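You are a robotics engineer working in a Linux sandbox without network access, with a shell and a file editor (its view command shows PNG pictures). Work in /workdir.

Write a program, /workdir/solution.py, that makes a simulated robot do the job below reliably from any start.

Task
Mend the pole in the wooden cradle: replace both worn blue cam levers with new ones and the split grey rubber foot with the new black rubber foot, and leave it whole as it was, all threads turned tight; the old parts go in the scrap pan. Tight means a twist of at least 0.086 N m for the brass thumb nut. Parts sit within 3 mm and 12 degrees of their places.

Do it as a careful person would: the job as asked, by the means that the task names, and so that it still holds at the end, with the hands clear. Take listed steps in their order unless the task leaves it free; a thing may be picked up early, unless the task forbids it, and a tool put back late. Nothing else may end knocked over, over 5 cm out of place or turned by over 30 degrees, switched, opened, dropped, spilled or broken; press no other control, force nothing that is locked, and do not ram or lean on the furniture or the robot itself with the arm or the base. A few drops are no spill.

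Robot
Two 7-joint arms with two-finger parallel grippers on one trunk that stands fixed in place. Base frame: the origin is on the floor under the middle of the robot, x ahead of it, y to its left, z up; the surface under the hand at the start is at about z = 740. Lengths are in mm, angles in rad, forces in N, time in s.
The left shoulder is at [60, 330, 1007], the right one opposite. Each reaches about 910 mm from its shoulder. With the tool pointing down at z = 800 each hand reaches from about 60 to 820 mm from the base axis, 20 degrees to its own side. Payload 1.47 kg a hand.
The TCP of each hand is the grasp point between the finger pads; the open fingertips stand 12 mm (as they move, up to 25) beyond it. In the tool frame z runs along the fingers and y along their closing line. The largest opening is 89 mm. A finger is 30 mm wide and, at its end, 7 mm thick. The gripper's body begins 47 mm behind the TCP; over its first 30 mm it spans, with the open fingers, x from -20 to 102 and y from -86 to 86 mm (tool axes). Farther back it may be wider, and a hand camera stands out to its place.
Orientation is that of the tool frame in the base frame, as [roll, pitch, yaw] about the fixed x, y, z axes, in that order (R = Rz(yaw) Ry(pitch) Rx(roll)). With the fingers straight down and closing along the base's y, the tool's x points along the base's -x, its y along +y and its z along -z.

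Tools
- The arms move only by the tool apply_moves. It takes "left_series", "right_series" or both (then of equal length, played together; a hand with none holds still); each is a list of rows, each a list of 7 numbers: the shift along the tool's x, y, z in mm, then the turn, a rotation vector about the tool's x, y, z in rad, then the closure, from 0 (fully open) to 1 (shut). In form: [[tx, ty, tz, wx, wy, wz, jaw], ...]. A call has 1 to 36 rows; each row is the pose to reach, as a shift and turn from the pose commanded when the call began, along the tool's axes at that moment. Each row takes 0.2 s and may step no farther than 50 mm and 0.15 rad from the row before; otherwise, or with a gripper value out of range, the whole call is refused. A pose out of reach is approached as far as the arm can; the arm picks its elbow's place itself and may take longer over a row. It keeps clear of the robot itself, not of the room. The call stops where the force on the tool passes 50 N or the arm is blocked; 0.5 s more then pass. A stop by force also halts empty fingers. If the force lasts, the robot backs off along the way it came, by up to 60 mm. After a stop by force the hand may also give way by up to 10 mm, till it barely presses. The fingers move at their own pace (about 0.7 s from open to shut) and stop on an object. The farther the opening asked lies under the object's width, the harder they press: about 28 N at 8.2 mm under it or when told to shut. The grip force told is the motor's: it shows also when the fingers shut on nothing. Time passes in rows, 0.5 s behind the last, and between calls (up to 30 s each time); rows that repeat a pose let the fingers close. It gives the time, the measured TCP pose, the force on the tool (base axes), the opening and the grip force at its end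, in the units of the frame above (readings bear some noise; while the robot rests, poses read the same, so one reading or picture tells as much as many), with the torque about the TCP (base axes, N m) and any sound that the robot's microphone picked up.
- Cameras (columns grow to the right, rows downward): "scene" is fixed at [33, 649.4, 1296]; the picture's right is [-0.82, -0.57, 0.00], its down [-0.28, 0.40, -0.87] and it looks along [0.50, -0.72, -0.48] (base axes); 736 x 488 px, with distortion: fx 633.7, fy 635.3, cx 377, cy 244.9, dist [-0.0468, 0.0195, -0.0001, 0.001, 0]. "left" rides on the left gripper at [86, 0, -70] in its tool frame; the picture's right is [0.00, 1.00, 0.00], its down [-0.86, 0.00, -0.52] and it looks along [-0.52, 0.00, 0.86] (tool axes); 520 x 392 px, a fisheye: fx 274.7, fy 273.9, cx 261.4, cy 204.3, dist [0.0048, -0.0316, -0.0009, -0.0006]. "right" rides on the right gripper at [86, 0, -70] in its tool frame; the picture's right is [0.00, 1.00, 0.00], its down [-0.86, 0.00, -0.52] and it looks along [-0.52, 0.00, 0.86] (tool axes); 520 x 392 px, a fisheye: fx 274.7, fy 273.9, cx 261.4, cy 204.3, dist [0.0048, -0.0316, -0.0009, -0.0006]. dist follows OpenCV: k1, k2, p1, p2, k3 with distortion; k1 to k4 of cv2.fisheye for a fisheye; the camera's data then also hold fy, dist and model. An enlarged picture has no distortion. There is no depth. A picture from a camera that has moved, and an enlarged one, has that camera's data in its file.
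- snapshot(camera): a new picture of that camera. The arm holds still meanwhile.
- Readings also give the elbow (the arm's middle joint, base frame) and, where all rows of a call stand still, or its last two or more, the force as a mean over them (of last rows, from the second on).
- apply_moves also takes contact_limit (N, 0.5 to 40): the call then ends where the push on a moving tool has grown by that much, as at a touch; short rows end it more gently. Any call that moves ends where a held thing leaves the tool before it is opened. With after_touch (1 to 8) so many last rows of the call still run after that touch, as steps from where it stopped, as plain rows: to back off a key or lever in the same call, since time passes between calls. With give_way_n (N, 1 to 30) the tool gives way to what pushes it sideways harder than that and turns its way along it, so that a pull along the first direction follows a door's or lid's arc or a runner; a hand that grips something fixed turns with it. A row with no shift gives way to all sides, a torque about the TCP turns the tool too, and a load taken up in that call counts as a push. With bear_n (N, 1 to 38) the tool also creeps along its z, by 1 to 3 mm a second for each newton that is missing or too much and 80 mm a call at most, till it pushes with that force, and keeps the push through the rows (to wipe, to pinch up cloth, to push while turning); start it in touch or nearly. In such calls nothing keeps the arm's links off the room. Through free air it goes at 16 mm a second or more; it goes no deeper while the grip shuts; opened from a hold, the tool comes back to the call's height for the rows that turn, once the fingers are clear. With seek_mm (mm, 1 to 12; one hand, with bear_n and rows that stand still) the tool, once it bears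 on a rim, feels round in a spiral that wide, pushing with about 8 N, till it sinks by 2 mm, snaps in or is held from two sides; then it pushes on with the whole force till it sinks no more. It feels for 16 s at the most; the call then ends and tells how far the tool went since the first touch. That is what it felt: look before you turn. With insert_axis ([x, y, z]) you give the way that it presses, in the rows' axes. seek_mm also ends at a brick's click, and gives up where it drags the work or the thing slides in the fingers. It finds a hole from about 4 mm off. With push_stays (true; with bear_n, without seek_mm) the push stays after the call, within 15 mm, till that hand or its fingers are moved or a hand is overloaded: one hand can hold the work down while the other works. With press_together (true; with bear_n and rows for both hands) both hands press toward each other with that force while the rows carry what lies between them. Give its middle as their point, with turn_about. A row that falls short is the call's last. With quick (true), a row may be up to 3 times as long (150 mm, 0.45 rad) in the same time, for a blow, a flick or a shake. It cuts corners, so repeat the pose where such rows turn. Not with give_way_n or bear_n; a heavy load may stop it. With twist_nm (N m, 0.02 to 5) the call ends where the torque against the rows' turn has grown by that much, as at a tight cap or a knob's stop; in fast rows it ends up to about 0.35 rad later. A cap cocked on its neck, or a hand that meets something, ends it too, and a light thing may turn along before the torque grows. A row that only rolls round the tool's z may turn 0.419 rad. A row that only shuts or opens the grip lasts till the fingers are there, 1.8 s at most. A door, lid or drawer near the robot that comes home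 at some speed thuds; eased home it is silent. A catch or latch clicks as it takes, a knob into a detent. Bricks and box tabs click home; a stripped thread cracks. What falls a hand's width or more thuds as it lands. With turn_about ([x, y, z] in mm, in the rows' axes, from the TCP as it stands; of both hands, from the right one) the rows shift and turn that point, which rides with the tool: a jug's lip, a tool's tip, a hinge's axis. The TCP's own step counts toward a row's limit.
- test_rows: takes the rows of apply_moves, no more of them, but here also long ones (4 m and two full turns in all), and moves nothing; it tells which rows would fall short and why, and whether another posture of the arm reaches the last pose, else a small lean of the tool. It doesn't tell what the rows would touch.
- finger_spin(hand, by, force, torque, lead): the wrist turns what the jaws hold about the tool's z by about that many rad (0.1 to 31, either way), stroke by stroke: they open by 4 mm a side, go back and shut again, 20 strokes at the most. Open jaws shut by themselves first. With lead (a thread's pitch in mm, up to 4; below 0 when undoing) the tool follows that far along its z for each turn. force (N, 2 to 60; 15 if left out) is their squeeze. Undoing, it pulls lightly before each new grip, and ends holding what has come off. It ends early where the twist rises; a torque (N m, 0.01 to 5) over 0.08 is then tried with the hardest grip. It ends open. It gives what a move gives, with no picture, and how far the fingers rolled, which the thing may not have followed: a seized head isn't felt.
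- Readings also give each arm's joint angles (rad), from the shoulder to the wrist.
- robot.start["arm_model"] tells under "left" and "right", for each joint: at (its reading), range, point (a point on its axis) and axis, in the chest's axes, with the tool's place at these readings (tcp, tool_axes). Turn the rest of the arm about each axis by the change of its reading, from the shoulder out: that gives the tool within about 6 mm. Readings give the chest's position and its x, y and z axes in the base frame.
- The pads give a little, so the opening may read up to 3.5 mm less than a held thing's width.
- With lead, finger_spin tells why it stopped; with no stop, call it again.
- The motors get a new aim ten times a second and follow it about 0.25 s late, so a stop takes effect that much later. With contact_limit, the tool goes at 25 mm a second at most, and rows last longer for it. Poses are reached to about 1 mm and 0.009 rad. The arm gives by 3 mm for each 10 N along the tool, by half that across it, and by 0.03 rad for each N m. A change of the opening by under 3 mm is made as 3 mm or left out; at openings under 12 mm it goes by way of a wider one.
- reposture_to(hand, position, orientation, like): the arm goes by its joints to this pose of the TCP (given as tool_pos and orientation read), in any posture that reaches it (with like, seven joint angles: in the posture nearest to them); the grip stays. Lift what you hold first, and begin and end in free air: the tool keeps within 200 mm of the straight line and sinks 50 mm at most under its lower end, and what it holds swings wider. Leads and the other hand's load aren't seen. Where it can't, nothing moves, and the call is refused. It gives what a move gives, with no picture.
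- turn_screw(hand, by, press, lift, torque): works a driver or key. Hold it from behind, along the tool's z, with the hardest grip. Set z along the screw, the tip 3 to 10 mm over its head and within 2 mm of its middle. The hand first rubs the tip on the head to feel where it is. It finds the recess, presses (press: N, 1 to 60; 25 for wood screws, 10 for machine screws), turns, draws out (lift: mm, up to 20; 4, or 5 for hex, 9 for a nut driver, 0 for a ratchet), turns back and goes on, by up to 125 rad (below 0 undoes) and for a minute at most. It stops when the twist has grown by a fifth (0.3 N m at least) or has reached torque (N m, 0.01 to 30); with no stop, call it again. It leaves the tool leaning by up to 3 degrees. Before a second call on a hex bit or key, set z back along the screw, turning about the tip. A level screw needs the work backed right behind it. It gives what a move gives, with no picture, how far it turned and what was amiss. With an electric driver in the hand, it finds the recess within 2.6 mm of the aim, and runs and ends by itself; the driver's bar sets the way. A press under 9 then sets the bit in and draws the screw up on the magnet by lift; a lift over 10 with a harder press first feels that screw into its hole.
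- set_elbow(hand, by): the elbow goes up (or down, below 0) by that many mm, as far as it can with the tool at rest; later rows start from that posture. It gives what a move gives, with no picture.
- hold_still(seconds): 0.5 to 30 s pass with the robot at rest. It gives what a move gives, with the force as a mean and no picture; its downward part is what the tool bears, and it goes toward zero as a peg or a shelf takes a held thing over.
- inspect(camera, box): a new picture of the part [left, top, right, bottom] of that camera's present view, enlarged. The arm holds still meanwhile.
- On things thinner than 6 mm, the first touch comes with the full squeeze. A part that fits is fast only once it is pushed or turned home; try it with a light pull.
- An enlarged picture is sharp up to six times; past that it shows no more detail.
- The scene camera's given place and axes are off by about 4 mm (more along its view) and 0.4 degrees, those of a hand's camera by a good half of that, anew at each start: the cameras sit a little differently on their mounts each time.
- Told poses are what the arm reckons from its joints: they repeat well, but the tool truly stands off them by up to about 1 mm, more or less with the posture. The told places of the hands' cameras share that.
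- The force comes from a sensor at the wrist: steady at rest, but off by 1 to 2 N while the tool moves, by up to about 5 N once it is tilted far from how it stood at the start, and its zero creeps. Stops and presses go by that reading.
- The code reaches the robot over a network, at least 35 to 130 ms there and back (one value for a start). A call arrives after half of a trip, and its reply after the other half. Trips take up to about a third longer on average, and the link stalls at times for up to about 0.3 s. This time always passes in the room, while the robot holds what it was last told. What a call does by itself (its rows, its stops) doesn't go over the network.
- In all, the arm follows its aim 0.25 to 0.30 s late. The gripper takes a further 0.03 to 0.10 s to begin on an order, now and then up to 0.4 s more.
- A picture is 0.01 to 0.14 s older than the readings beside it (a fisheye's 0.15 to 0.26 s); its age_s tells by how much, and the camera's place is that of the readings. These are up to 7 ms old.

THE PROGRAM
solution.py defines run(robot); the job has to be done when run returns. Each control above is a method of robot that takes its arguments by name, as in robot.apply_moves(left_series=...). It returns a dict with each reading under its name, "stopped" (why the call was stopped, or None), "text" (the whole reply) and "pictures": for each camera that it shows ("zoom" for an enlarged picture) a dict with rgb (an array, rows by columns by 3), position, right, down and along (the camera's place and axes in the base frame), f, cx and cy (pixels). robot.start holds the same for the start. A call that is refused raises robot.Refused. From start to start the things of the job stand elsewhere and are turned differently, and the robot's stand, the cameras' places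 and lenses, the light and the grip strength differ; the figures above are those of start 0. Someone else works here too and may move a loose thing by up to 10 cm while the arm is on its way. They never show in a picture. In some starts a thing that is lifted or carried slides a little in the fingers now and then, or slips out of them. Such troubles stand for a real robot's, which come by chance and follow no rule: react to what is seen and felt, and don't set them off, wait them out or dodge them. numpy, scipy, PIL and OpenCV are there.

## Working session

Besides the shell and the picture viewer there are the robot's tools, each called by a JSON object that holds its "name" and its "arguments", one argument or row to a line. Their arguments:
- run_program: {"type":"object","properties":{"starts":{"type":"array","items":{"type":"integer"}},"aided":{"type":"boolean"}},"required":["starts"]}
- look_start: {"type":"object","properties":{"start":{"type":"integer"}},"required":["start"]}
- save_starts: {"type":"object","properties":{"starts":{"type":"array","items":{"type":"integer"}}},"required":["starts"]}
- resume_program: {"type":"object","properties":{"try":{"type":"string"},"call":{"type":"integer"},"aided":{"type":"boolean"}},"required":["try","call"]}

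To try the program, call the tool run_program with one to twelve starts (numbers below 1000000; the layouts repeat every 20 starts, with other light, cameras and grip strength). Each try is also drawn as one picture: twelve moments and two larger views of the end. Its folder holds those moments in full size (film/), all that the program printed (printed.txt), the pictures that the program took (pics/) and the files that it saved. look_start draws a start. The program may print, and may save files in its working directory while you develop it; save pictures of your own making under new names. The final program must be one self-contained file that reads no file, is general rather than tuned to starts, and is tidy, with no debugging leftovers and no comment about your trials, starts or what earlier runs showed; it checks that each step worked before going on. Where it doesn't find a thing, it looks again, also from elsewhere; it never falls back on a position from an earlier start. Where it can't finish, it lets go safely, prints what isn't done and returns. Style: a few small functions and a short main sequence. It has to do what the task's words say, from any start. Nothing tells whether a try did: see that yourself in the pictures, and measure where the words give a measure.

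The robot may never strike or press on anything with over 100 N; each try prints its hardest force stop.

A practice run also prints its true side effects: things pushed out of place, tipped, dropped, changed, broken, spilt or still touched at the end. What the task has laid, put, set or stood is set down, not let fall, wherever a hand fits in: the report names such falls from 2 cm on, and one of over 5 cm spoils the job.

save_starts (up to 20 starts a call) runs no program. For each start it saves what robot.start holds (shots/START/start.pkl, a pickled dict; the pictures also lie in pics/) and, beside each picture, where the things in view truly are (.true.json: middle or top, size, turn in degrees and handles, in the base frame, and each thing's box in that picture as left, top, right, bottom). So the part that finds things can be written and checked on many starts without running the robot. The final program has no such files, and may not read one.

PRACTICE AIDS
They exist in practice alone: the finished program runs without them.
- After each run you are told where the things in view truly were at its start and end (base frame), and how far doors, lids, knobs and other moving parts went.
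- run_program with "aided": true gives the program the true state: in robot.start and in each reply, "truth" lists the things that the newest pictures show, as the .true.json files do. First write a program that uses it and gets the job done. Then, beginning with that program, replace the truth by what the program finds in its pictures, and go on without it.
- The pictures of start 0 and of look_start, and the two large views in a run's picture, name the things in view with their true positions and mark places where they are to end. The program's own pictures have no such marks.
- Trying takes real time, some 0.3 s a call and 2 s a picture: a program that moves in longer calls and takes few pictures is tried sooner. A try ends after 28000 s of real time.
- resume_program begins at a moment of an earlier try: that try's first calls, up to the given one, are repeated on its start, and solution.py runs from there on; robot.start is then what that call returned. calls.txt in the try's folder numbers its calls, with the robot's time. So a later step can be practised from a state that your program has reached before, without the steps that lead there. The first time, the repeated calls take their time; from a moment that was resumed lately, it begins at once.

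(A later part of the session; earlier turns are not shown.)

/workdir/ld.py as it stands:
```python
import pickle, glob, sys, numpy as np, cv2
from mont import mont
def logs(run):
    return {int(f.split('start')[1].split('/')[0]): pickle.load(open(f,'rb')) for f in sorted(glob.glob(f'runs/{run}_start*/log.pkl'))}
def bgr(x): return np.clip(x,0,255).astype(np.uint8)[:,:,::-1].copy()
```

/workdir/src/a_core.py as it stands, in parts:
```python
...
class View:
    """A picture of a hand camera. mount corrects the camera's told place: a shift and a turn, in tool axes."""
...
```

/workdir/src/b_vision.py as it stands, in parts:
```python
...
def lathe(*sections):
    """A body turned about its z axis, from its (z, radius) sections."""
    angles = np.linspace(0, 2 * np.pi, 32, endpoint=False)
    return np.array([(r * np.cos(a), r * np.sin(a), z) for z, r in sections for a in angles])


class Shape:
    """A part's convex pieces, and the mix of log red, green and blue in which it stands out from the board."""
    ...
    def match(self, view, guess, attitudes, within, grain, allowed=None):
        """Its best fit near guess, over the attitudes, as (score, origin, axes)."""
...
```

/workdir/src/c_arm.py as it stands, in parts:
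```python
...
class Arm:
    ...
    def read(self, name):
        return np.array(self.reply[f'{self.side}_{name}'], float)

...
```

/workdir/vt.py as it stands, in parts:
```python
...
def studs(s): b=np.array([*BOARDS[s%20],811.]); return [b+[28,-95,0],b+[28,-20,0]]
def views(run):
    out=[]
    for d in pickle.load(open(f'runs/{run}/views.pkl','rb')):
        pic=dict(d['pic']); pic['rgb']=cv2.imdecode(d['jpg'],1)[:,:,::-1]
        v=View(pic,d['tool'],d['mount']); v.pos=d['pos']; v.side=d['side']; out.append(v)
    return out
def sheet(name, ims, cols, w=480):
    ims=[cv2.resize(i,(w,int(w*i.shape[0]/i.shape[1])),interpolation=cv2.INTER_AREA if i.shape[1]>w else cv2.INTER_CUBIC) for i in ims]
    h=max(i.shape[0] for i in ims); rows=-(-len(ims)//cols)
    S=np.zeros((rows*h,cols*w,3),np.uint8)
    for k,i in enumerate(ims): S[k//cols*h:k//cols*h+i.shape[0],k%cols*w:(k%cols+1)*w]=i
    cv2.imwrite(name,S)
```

```bash
cd /workdir && for s in 21 22 23 24 25 26 27 28 29 30 31 32; do echo "== $s $(grep -E ' (wide|pan) ' runs/016_start$s/log.txt | cut -c1-70 | tr -s ' ' | tr '\n' ';')"; done; grep -E " close " runs/016_start29/log.txt runs/016_start24/log.txt runs/016_start27/log.txt | cut -c6-
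```

```text
== 21 
== 22  404.0 v27 pan 0.69 [555.2 -305.6 789.7]; 497.9 v32 pan 0.66 [555.2 -305.6 789.7];
== 23  429.3 v27 pan 0.78 [467.8 -348.7 790.3]; 527.1 v32 pan 0.77 [467.8 -348.7 790.3];
== 24  424.1 v27 pan 0.90 [413.7 -251.0 790.2]; 518.4 v32 pan 0.90 [411.7 -253.0 790.2]; 919.6 v59 pan 0.90 [413.7 -251.0 790.2]; 934.7 v61 wide new foot 0.93 [456.3 12.0 765.7]; 940.0 v63 wide new foot 0.53 [516.1 118.0 765.7]; 943.9 v64 wide new foot 0.55 [461.5 -248.0 765.7]; 947.2 v65 wide new foot 0.78 [458.3 11.8 765.7]; 952.7 v67 wide new foot 0.78 [455.3 12.2 765.7];
== 25  425.4 v27 pan 0.93 [500.7 -150.6 790.8]; 521.1 v32 pan 0.94 [498.7 -146.6 790.8];
== 26  418.8 v29 pan 0.80 [296.2 -176.2 790.1]; 513.4 v34 pan 0.81 [296.2 -180.2 790.1];
== 27  437.4 v29 pan 0.81 [352.2 -123.6 790.3]; 533.6 v34 pan 0.81 [352.2 -123.6 790.3]; 950.1 v62 pan 0.82 [350.2 -123.6 790.3];
== 28  403.1 v27 pan 0.92 [486.5 -157.3 790.2]; 498.0 v32 pan 0.93 [484.5 -157.3 790.2];
== 29  405.7 v27 pan 0.86 [298.5 -230.8 790.3]; 500.0 v32 pan 0.85 [298.5 -230.8 790.3]; 620.9 v47 wide nut 0.95 [391.9 87.5 760.3]; 951.9 v67 pan 0.84 [296.5 -230.8 790.3];
== 30  403.1 v27 pan 0.93 [409.0 -198.9 790.2]; 496.4 v32 pan 0.93 [407.0 -200.9 790.2];
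== 31  423.7 v27 pan 0.76 [344.1 -227.1 790.0]; 517.0 v32 pan 0.77 [342.1 -229.1 790.0];
== 32  406.4 v27 pan 0.93 [568.5 -259.4 790.3]; 502.5 v32 pan 0.92 [564.5 -255.4 790.3];
016_start29/log.txt: 387.5 v25 close old lever 0.79 [366.9 -119.7 758.8] 1.59
016_start29/log.txt: 481.4 v30 close old lever 0.81 [367.3 -120.4 758.8] 1.59
016_start29/log.txt: 515.9 v33 close new lever 0.76 [358.3 158.4 764.8] 1.47
016_start29/log.txt: 543.9 v37 close new lever 0.76 [358.1 258.1 764.8] 1.47
016_start29/log.txt: 603.1 v44 close nut 0.92 [365.9 27.5 760.3] 1.57
016_start29/log.txt: 619.2 v46 close nut 0.04 [364.3 23.1 760.3] 1.53
016_start29/log.txt: 622.8 v48 close nut 0.89 [390.5 87.5 760.3] 1.47
016_start29/log.txt: 768.6 v58 close nut 0.91 [365.5 91.9 760.3] 1.65
016_start29/log.txt: 964.4 v68 close new foot 0.82 [358.8 -39.9 765.8] 1.57
016_start24/log.txt: 404.8 v25 close old lever 0.73 [464.0 -72.4 758.7] 1.59
016_start24/log.txt: 500.0 v30 close old lever 0.75 [463.0 -72.7 758.7] 1.59
016_start24/log.txt: 533.8 v33 close new lever 0.70 [458.9 210.8 764.7] 1.47
016_start24/log.txt: 563.1 v37 close new lever 0.63 [458.9 310.4 764.7] 1.47
016_start24/log.txt: 590.9 v41 close nut 0.87 [467.9 82.0 760.2] 1.47
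016_start24/log.txt: 735.8 v50 close nut 0.90 [468.9 145.6 760.2] 1.51
016_start24/log.txt: 932.7 v60 close new foot 0.55 [457.0 11.7 765.7] 1.57
016_start24/log.txt: 937.4 v62 close new foot 0.53 [457.7 12.2 765.7] 1.57
016_start24/log.txt: 950.3 v66 close new foot 0.54 [457.3 11.4 765.7] 1.57
016_start24/log.txt: 955.8 v68 close new foot 0.61 [457.5 10.9 765.7] 1.57
016_start27/log.txt: 418.3 v27 close old lever 0.64 [416.0 -21.2 758.8] 1.59
016_start27/log.txt: 514.3 v32 close old lever 0.60 [416.7 -20.2 758.8] 1.59
016_start27/log.txt: 549.7 v35 close new lever 0.89 [408.8 259.7 764.8] 1.47
016_start27/log.txt: 579.4 v39 close new lever 0.88 [408.6 360.0 764.8] 1.47
016_start27/log.txt: 608.5 v43 close nut 0.90 [417.7 130.2 760.3] 1.63
016_start27/log.txt: 754.5 v52 close nut 0.91 [417.4 194.9 760.3] 1.49
016_start27/log.txt: 960.2 v63 close new foot 0.74 [409.0 60.5 765.8] 1.57
```

View /workdir/runs/016_start29/film.png

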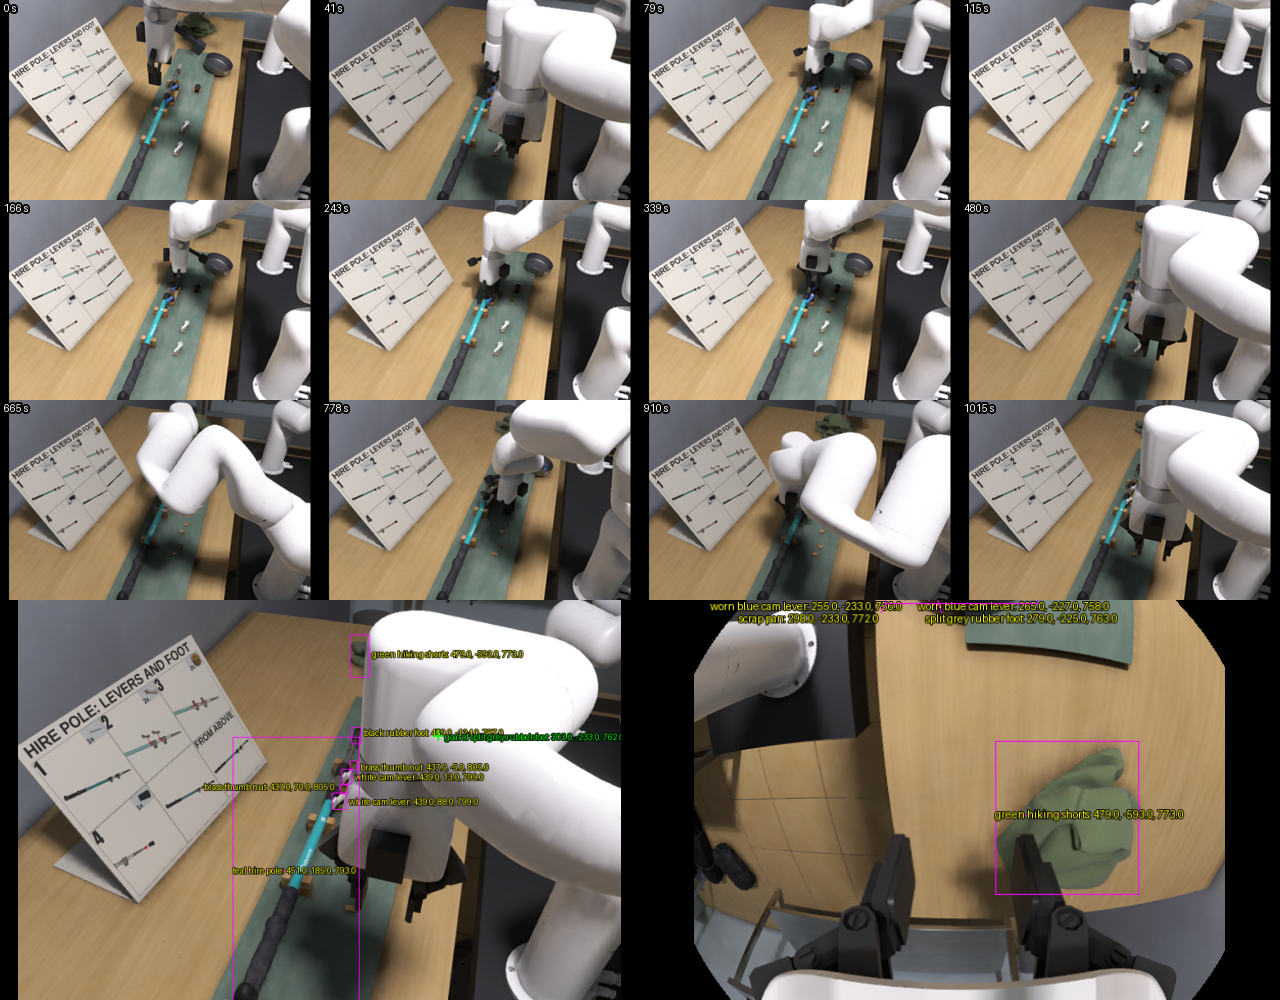

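```bash
cd /workdir && awk '$1>=600 && $1<=632' runs/016_start29/log.txt | cut -c1-130; cat > tmp/a.py <<'E'
exec(open('vt.py').read())
ims=[]
for r,ii in (('016_start29',(45,46,47)),('016_start24',(60,61,68)),('016_start27',(27,29,62))):
    V=views(r); ims+=[bgr(V[i].picture['rgb']) for i in ii]
sheet('tmp/a.jpg',ims,3,440)
E
python3 tmp/a.py
```

```text
 600.1   ~l [435.7 134.3 865.1] e [-0.3 -0.1 -0.2] y 1.57 F [0.4 0.3 -0.2] op 13.9 3  
 600.1 v43 on stud 0.89 [0.7 1.4 0.0] -0.07
 603.1   ~l [365.6 67.8 865.5] e [-0.5 0.2 0.2] y 1.57 F [0.5 0.3 -0.1] op 13.9 5  
 603.1 v44 close nut 0.92 [365.9 27.5 760.3] 1.57
 603.1 v44 ring 2.73 score 0.85 share 0.99 off [0.0 -0.2 0.0]
 604.6   ~l [366.0 17.4 865.5] e [0.1 0.2 0.2] y 1.57 F [0.3 0.2 -0.2] op 13.9 4  
 604.6 v45 ring 2.73 score 0.92 share 1.00 off [0.0 0.2 0.0]
 604.6 v45 take nut [365.9 27.1 760.9] [365.9 27.1 784.4] 2.80
 607.5   ~l [366.4 27.4 865.6] e [0.5 0.3 0.3] y 2.80 F [0.2 0.2 -0.1] op 28.1 11  
 609.4   ~l [366.0 27.0 796.5] e [0.1 -0.1 0.1] y 2.80 F [0.4 0.3 -0.1] op 28.1 7  
 612.0   ~l [366.1 26.6 784.6] e [0.2 -0.5 0.2] y 2.80 F [0.3 0.5 0.0] op 28.1 9  
 613.4   ~l [366.1 26.6 784.6] e [0.2 -0.5 0.2] y 2.80 F [0.2 0.6 0.0] op 0.0 2  
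 614.8   ~l [366.1 26.6 784.6] e [0.2 -0.5 0.2] y 2.80 F [0.2 0.5 0.0] op 28.1 2  
 616.5   ~l [365.2 26.7 865.3] e [-0.7 -0.4 -0.0] y 2.80 F [0.4 0.3 0.0] op 28.1 5  
 619.2   ~l [365.5 65.7 865.6] e [-0.3 -0.5 0.3] y 1.57 F [0.3 0.3 0.0] op 28.1 11  
 619.2 v46 close nut 0.04 [364.3 23.1 760.3] 1.53
 620.9   ~l [366.0 42.9 950.4] e [0.2 -0.4 0.1] y 1.57 F [0.2 0.4 -0.1] op 28.1 5  
 620.9 v47 wide nut 0.95 [391.9 87.5 760.3]
 622.8   ~l [391.3 126.8 865.7] e [-0.5 0.6 0.4] y 1.57 F [0.2 0.1 0.0] op 28.1 6  
 622.8 v48 close nut 0.89 [390.5 87.5 760.3] 1.47
 622.8 v48 ring 2.73 score 0.87 share 1.00 off [0.1 -0.1 0.0]
 624.2   ~l [391.0 77.5 864.9] e [0.4 0.1 -0.4] y 1.57 F [0.3 0.5 0.0] op 28.1 4  
 624.2 v49 ring 2.73 score 0.99 share 1.00 off [-0.0 0.4 0.0]
 624.2 v49 take nut [390.6 87.0 761.7] [390.6 87.0 785.2] 2.80
 627.1   ~l [390.0 87.0 865.7] e [-0.6 0.0 0.4] y 2.80 F [0.3 0.2 -0.1] op 28.1 11  
 629.0   ~l [390.1 87.0 797.4] e [-0.5 0.0 0.2] y 2.80 F [0.4 0.5 -0.3] op 28.1 7  
 631.4   ~l [390.7 86.7 785.8] e [0.2 -0.3 0.6] y 2.80 F [0.1 0.3 0.2] op 28.1 9  
```

View /workdir/tmp/a.jpg

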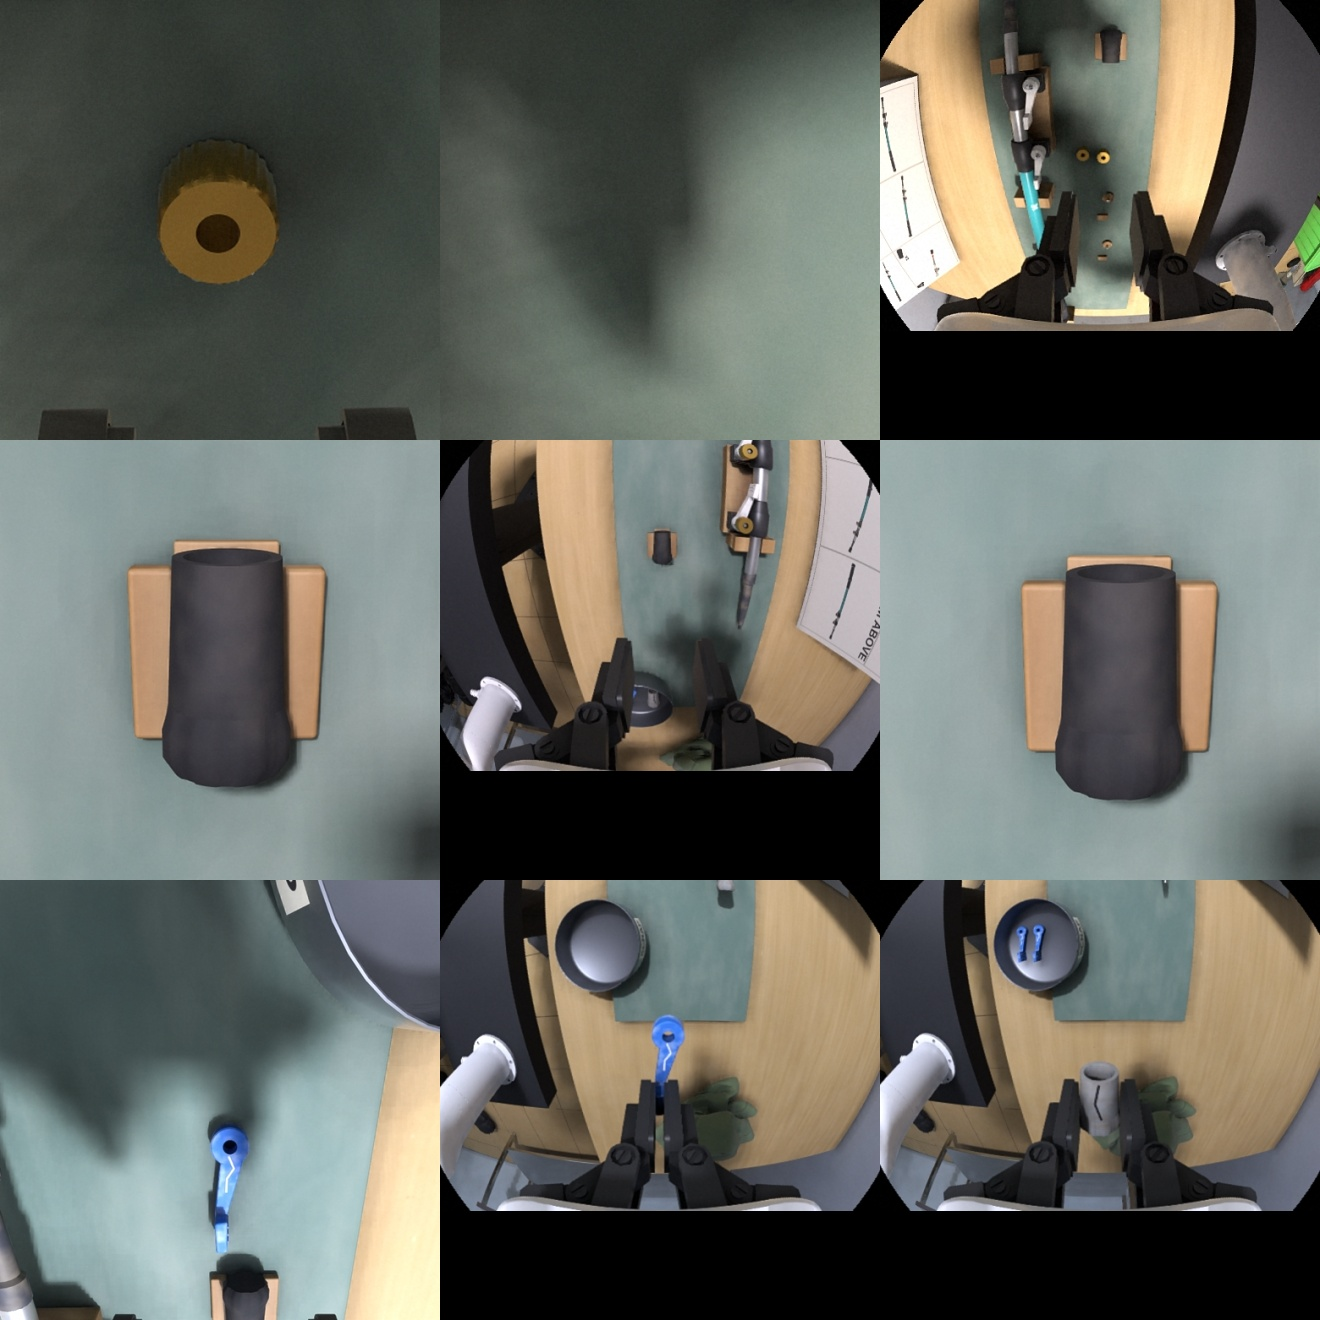

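```bash
cd /workdir && awk '$1>=712 && $1<=746' runs/016_start30/log.txt | cut -c1-130; echo;  awk '$1>=768 && $1<=786' runs/016_start27/log.txt | cut -c1-130; cat > tmp/a.py <<'E'
exec(open('vt.py').read())
ims=[]
for r,ii in (('016_start30',(43,52,53)),('016_start27',(54,55,56))):
    V=views(r); ims+=[bgr(V[i].picture['rgb']) for i in ii]
sheet('tmp/a.jpg',ims,3,440)
E
python3 tmp/a.py
```

```text
 714.7   ~l [466.7 145.6 865.3] e [-0.7 0.4 0.1] y 2.80 F [0.9 0.6 -0.1] op 28.4 11  
 716.7   ~l [467.5 145.2 796.7] e [0.1 -0.0 0.2] y 2.80 F [0.8 0.6 -0.1] op 28.4 7  
 719.1   ~l [467.5 144.8 784.4] e [0.1 -0.4 -0.1] y 2.80 F [0.9 0.6 0.2] op 28.4 9  
 720.3   ~l [467.4 144.8 784.4] e [0.0 -0.4 -0.1] y 2.80 F [0.9 0.4 0.1] op 15.2 2  
 721.9   ~l [467.1 145.0 798.7] e [-0.3 -0.2 0.2] y 2.80 F [0.4 0.6 -0.3] op 15.2 5  
 723.3   ~l [467.3 145.3 865.2] e [-0.1 0.1 -0.0] y 2.80 F [0.7 0.4 -0.4] op 15.2 4  
 724.7   ~l [527.5 124.4 865.4] e [0.4 0.6 0.2] y 2.80 F [0.7 0.5 -0.2] op 15.2 4  
 726.1   ~l [527.3 123.9 845.3] e [0.2 0.1 -0.3] y 2.80 F [0.6 0.3 -0.1] op 15.2 4  
 726.1 v52 ring 1.50 score 0.98 share 0.99 off [-1.4 1.3 0.0]
 726.1 v52 ring 2.73 score 0.95 share 1.00 off [0.7 0.0 0.0]
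 727.2   ~l [534.2 121.7 842.9] e [-0.2 -0.0 -0.7] y 2.80 F [0.7 0.6 -0.4] op 15.2 2  
 728.0   ~l [534.5 121.6 837.9] e [0.1 -0.1 0.3] y 2.80 F [1.1 0.4 0.8] op 15.2 1  
 729.6   ~l [535.2 121.9 835.6] e [0.8 0.2 6.0] y 2.80 F [1.9 0.4 -2.1] op 15.2 6 stopped in row 5 (left hand): the force on the t
 729.6 v52 over stud [0.6 -0.7 17.4] miss [0.8 0.2 0.0] depth -0.02 [1.9 0.4 -2.1]
 730.5   ~l [534.6 122.1 839.7] e [0.2 0.4 0.1] y 2.80 F [0.9 0.8 -2.2] op 15.2 2  
 731.6   ~l [534.2 121.7 866.0] e [-0.2 -0.0 0.8] y 2.80 F [1.0 0.2 -2.6] op 15.6 2  
 732.9   ~l [525.0 125.4 866.2] e [0.0 0.3 1.0] y 2.80 F [1.4 0.8 -2.2] op 15.6 3  
 734.2   ~l [526.3 123.9 849.0] e [1.3 -1.2 3.4] y 2.80 F [1.8 -2.0 2.6] op 15.2 4  
 734.2 v53 ring 1.50 score 0.29 share 0.57 off [-1.5 3.6 0.0]
 734.2 v53 ring 2.73 score 0.59 share 0.38 off [0.3 -0.3 0.0]
 735.1   ~l [524.2 125.1 865.7] e [-0.8 0.0 0.5] y 2.80 F [1.1 0.4 -2.5] op 15.6 1  
 736.4   ~l [524.4 125.2 865.6] e [-0.6 0.1 0.4] y 2.80 F [0.8 0.4 -2.6] op 15.6 3  
 737.8   ~l [526.6 123.8 849.0] e [1.6 -1.3 3.4] y 2.80 F [2.1 -2.0 2.7] op 15.2 4  
 737.8 v54 ring 1.50 score 0.28 share 0.49 off [-1.7 -1.7 0.0]
 737.8 v54 ring 2.73 score 0.56 share 0.41 off [0.5 -0.4 0.0]
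 738.7   ~l [524.9 125.0 865.3] e [-0.1 -0.1 0.1] y 2.80 F [0.6 0.2 -2.5] op 15.6 1  
 739.9   ~l [525.0 125.1 865.7] e [0.0 0.0 0.5] y 2.80 F [0.6 0.6 -2.4] op 15.6 3  
 741.3   ~l [526.8 123.5 849.2] e [1.8 -1.6 3.6] y 2.80 F [2.0 -1.1 3.2] op 15.2 4  
 741.3 v55 ring 1.50 score 0.33 share 0.50 off [-0.4 -1.9 0.0]
 741.3 v55 ring 2.73 score 0.55 share 0.38 off [1.7 -0.6 0.0]
 742.2   ~l [525.0 125.6 865.0] e [0.0 0.5 -0.2] y 2.80 F [1.2 1.0 -2.7] op 15.6 1  
 743.4   ~l [524.9 125.5 865.3] e [-0.1 0.4 0.1] y 2.80 F [0.9 0.4 -2.5] op 15.6 3  
 744.8   ~l [526.9 124.0 849.8] e [1.9 -1.1 4.2] y 2.80 F [2.5 -1.7 3.2] op 15.2 4  
 744.8 v56 ring 1.50 score 0.38 share 0.51 off [-0.8 -1.9 0.0]
 744.8 v56 ring 2.73 score 0.55 share 0.36 off [1.8 -0.5 0.0]
 744.8 v56 FAILED Trouble('a part does not go over its stud') ['screw_on', 'put_over_stud']

 769.3   ~l [477.3 173.1 865.1] e [-0.0 -0.4 -0.2] y 2.80 F [-0.9 1.0 0.0] op 15.1 4  
 770.7   ~l [477.1 173.8 845.9] e [-0.2 0.3 0.0] y 2.80 F [-0.3 0.5 -0.1] op 15.1 4  
 770.7 v54 ring 1.50 score 0.97 share 1.00 off [-1.5 -1.0 0.0]
 770.7 v54 ring 2.73 score 0.93 share 1.00 off [-0.1 -0.0 0.0]
 771.9   ~l [485.2 169.3 843.7] e [-0.2 0.2 -0.2] y 2.80 F [-0.5 0.5 -0.5] op 15.1 2  
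 772.7   ~l [485.5 169.4 837.3] e [0.1 0.3 -0.6] y 2.80 F [-0.5 0.4 -0.4] op 15.1 1  
 774.2   ~l [485.7 169.4 835.6] e [0.3 0.3 5.7] y 2.80 F [-0.4 0.7 -0.4] op 15.1 6 stopped in row 4 (left hand): the force on the 
 774.2 v54 over stud [0.2 0.1 17.6] miss [0.3 0.3 -0.3] depth 0.28 [-0.4 0.7 -0.4]
 775.3   ~l [485.5 169.4 839.8] e [0.1 0.3 -0.1] y 2.80 F [-0.6 0.8 -0.1] op 15.1 2  
 776.3   ~l [485.0 169.5 865.7] e [-0.4 0.4 0.4] y 2.80 F [-0.8 0.7 -0.5] op 15.1 2  
 777.6   ~l [476.1 172.5 865.3] e [0.2 0.0 -0.0] y 2.80 F [-0.3 0.3 -0.3] op 15.1 3  
 779.0   ~l [476.3 172.8 845.9] e [0.4 0.3 0.0] y 2.80 F [-0.9 0.3 -0.3] op 15.1 4  
 779.0 v55 ring 1.50 score 0.97 share 1.00 off [-0.1 0.4 0.0]
 779.0 v55 ring 2.73 score 0.93 share 1.00 off [-0.1 0.1 0.0]
 780.2   ~l [485.3 169.8 843.8] e [-0.1 0.4 -0.1] y 2.80 F [-0.7 0.5 -0.2] op 15.1 2  
 781.0   ~l [485.4 169.6 838.1] e [0.0 0.2 0.2] y 2.80 F [-0.1 0.3 -0.1] op 15.1 1  
 783.1   ~l [486.2 169.4 832.2] e [0.8 0.0 2.3] y 2.80 F [-0.3 0.5 0.2] op 15.1 6 stopped in row 6 (left hand): the force on the t
 783.1 v55 over stud [0.1 0.0 17.6] miss [0.8 0.0 -3.7] depth 3.68 [-0.3 0.5 0.2]
 784.3   ~l [486.2 169.3 832.2] e [0.8 -0.1 0.0] y 2.80 F [-0.6 0.4 -0.2] op 25.5 2  
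 785.6   ~l [486.3 169.3 832.2] e [0.9 -0.1 0.0] y 2.80 F [-0.6 0.4 -0.2] op 25.5 3  
 785.6 v56 ring 2.73 score 0.94 share 1.00 off [1.4 -0.4 0.0]
```

View /workdir/tmp/a.jpg

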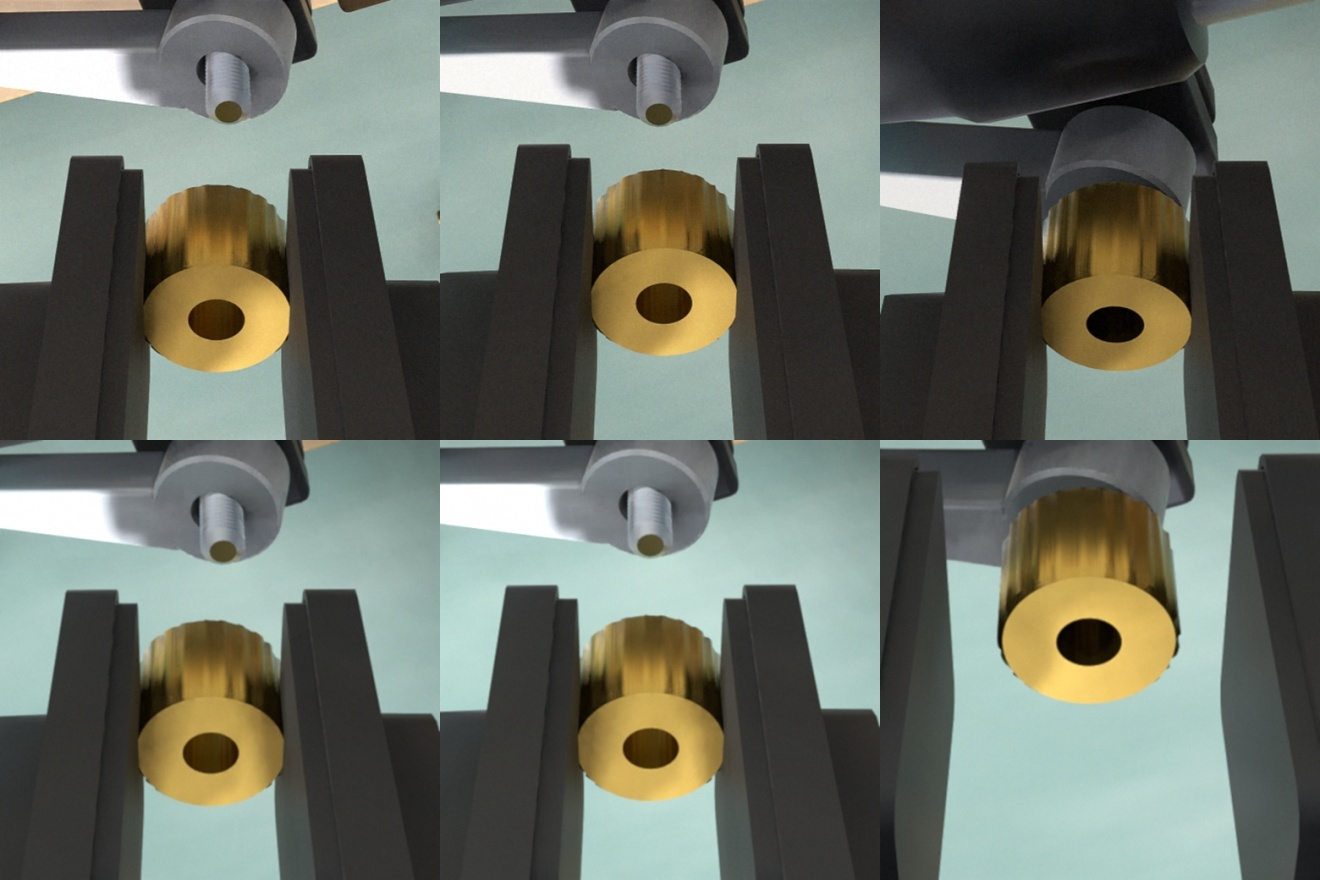

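```bash
cd /workdir && cat > tmp/a.py <<'E'
exec(open('vt.py').read())
from scipy.optimize import minimize
log=lambda *a:None
data=[]
for s,i,sh in ((24,60,[-1.15,-1.33,3.98]),(27,63,[.89,.75,1.81]),(29,68,[-.65,-.2,-.43])):
    v=views(f'016_start{s}')[i]; m=v.mount.copy(); m[:3]=sh; v=View(v.picture,v.tool,m)
    data.append((v,studs(s)[0]+[-78,-35,-45.2]))
def shape(p):
    return Shape([piece[:, [0, 2, 1]] for piece in (lathe((18, p[0]), (p[5], p[1])), lathe((p[5], p[1]), (p[6], p[2]), (-15, p[3]), (-18, p[4])))],[0,-1,0])
def sc(p,show=False):
    r=[shape(p).match(v,o,[np.eye(3)],3,0.3) for v,o in data]
    if show: print([(round(a,2),b-o) for (a,b,c),(v,o) in zip(r,data)])
    return -sum(a[0] for a in r)
p=np.array([8.9,10.3,11.5,11.2,8,-7,-11]); sc(p,True)
for it in range(3):
    for k in range(7):
        c=[p+np.eye(7)[k]*d for d in (-.8,-.4,-.2,0,.2,.4,.8)]; p=min(c,key=sc)
print(p); sc(p,True)
E
python3 tmp/a.py
```

```text
Traceback (most recent call last):
  File "/workdir/tmp/a.py", line 6, in <module>
    v=views(f'016_start{s}')[i]; m=v.mount.copy(); m[:3]=sh; v=View(v.picture,v.tool,m)
                                   ^^^^^^^
AttributeError: 'View' object has no attribute 'mount'
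```

```bash
cd /workdir && sed -i "s/v.pos=d\['pos'\];/v.pos=d['pos']; v.mount=d['mount'];/" vt.py && python3 tmp/a.py
```

```text
[(0.85, array([-0.9, -0.6,  0. ])), (0.82, array([ 1.2, -0.3,  0. ])), (0.84, array([0.9, 0.3, 0. ]))]
[  9.1  10.7  11.9  11.8   9.6  -7.2 -12.2]
[(0.95, array([-0.9, -0.3,  0. ])), (0.95, array([1.2, 0.3, 0. ])), (0.95, array([1.2, 0.6, 0. ]))]
```

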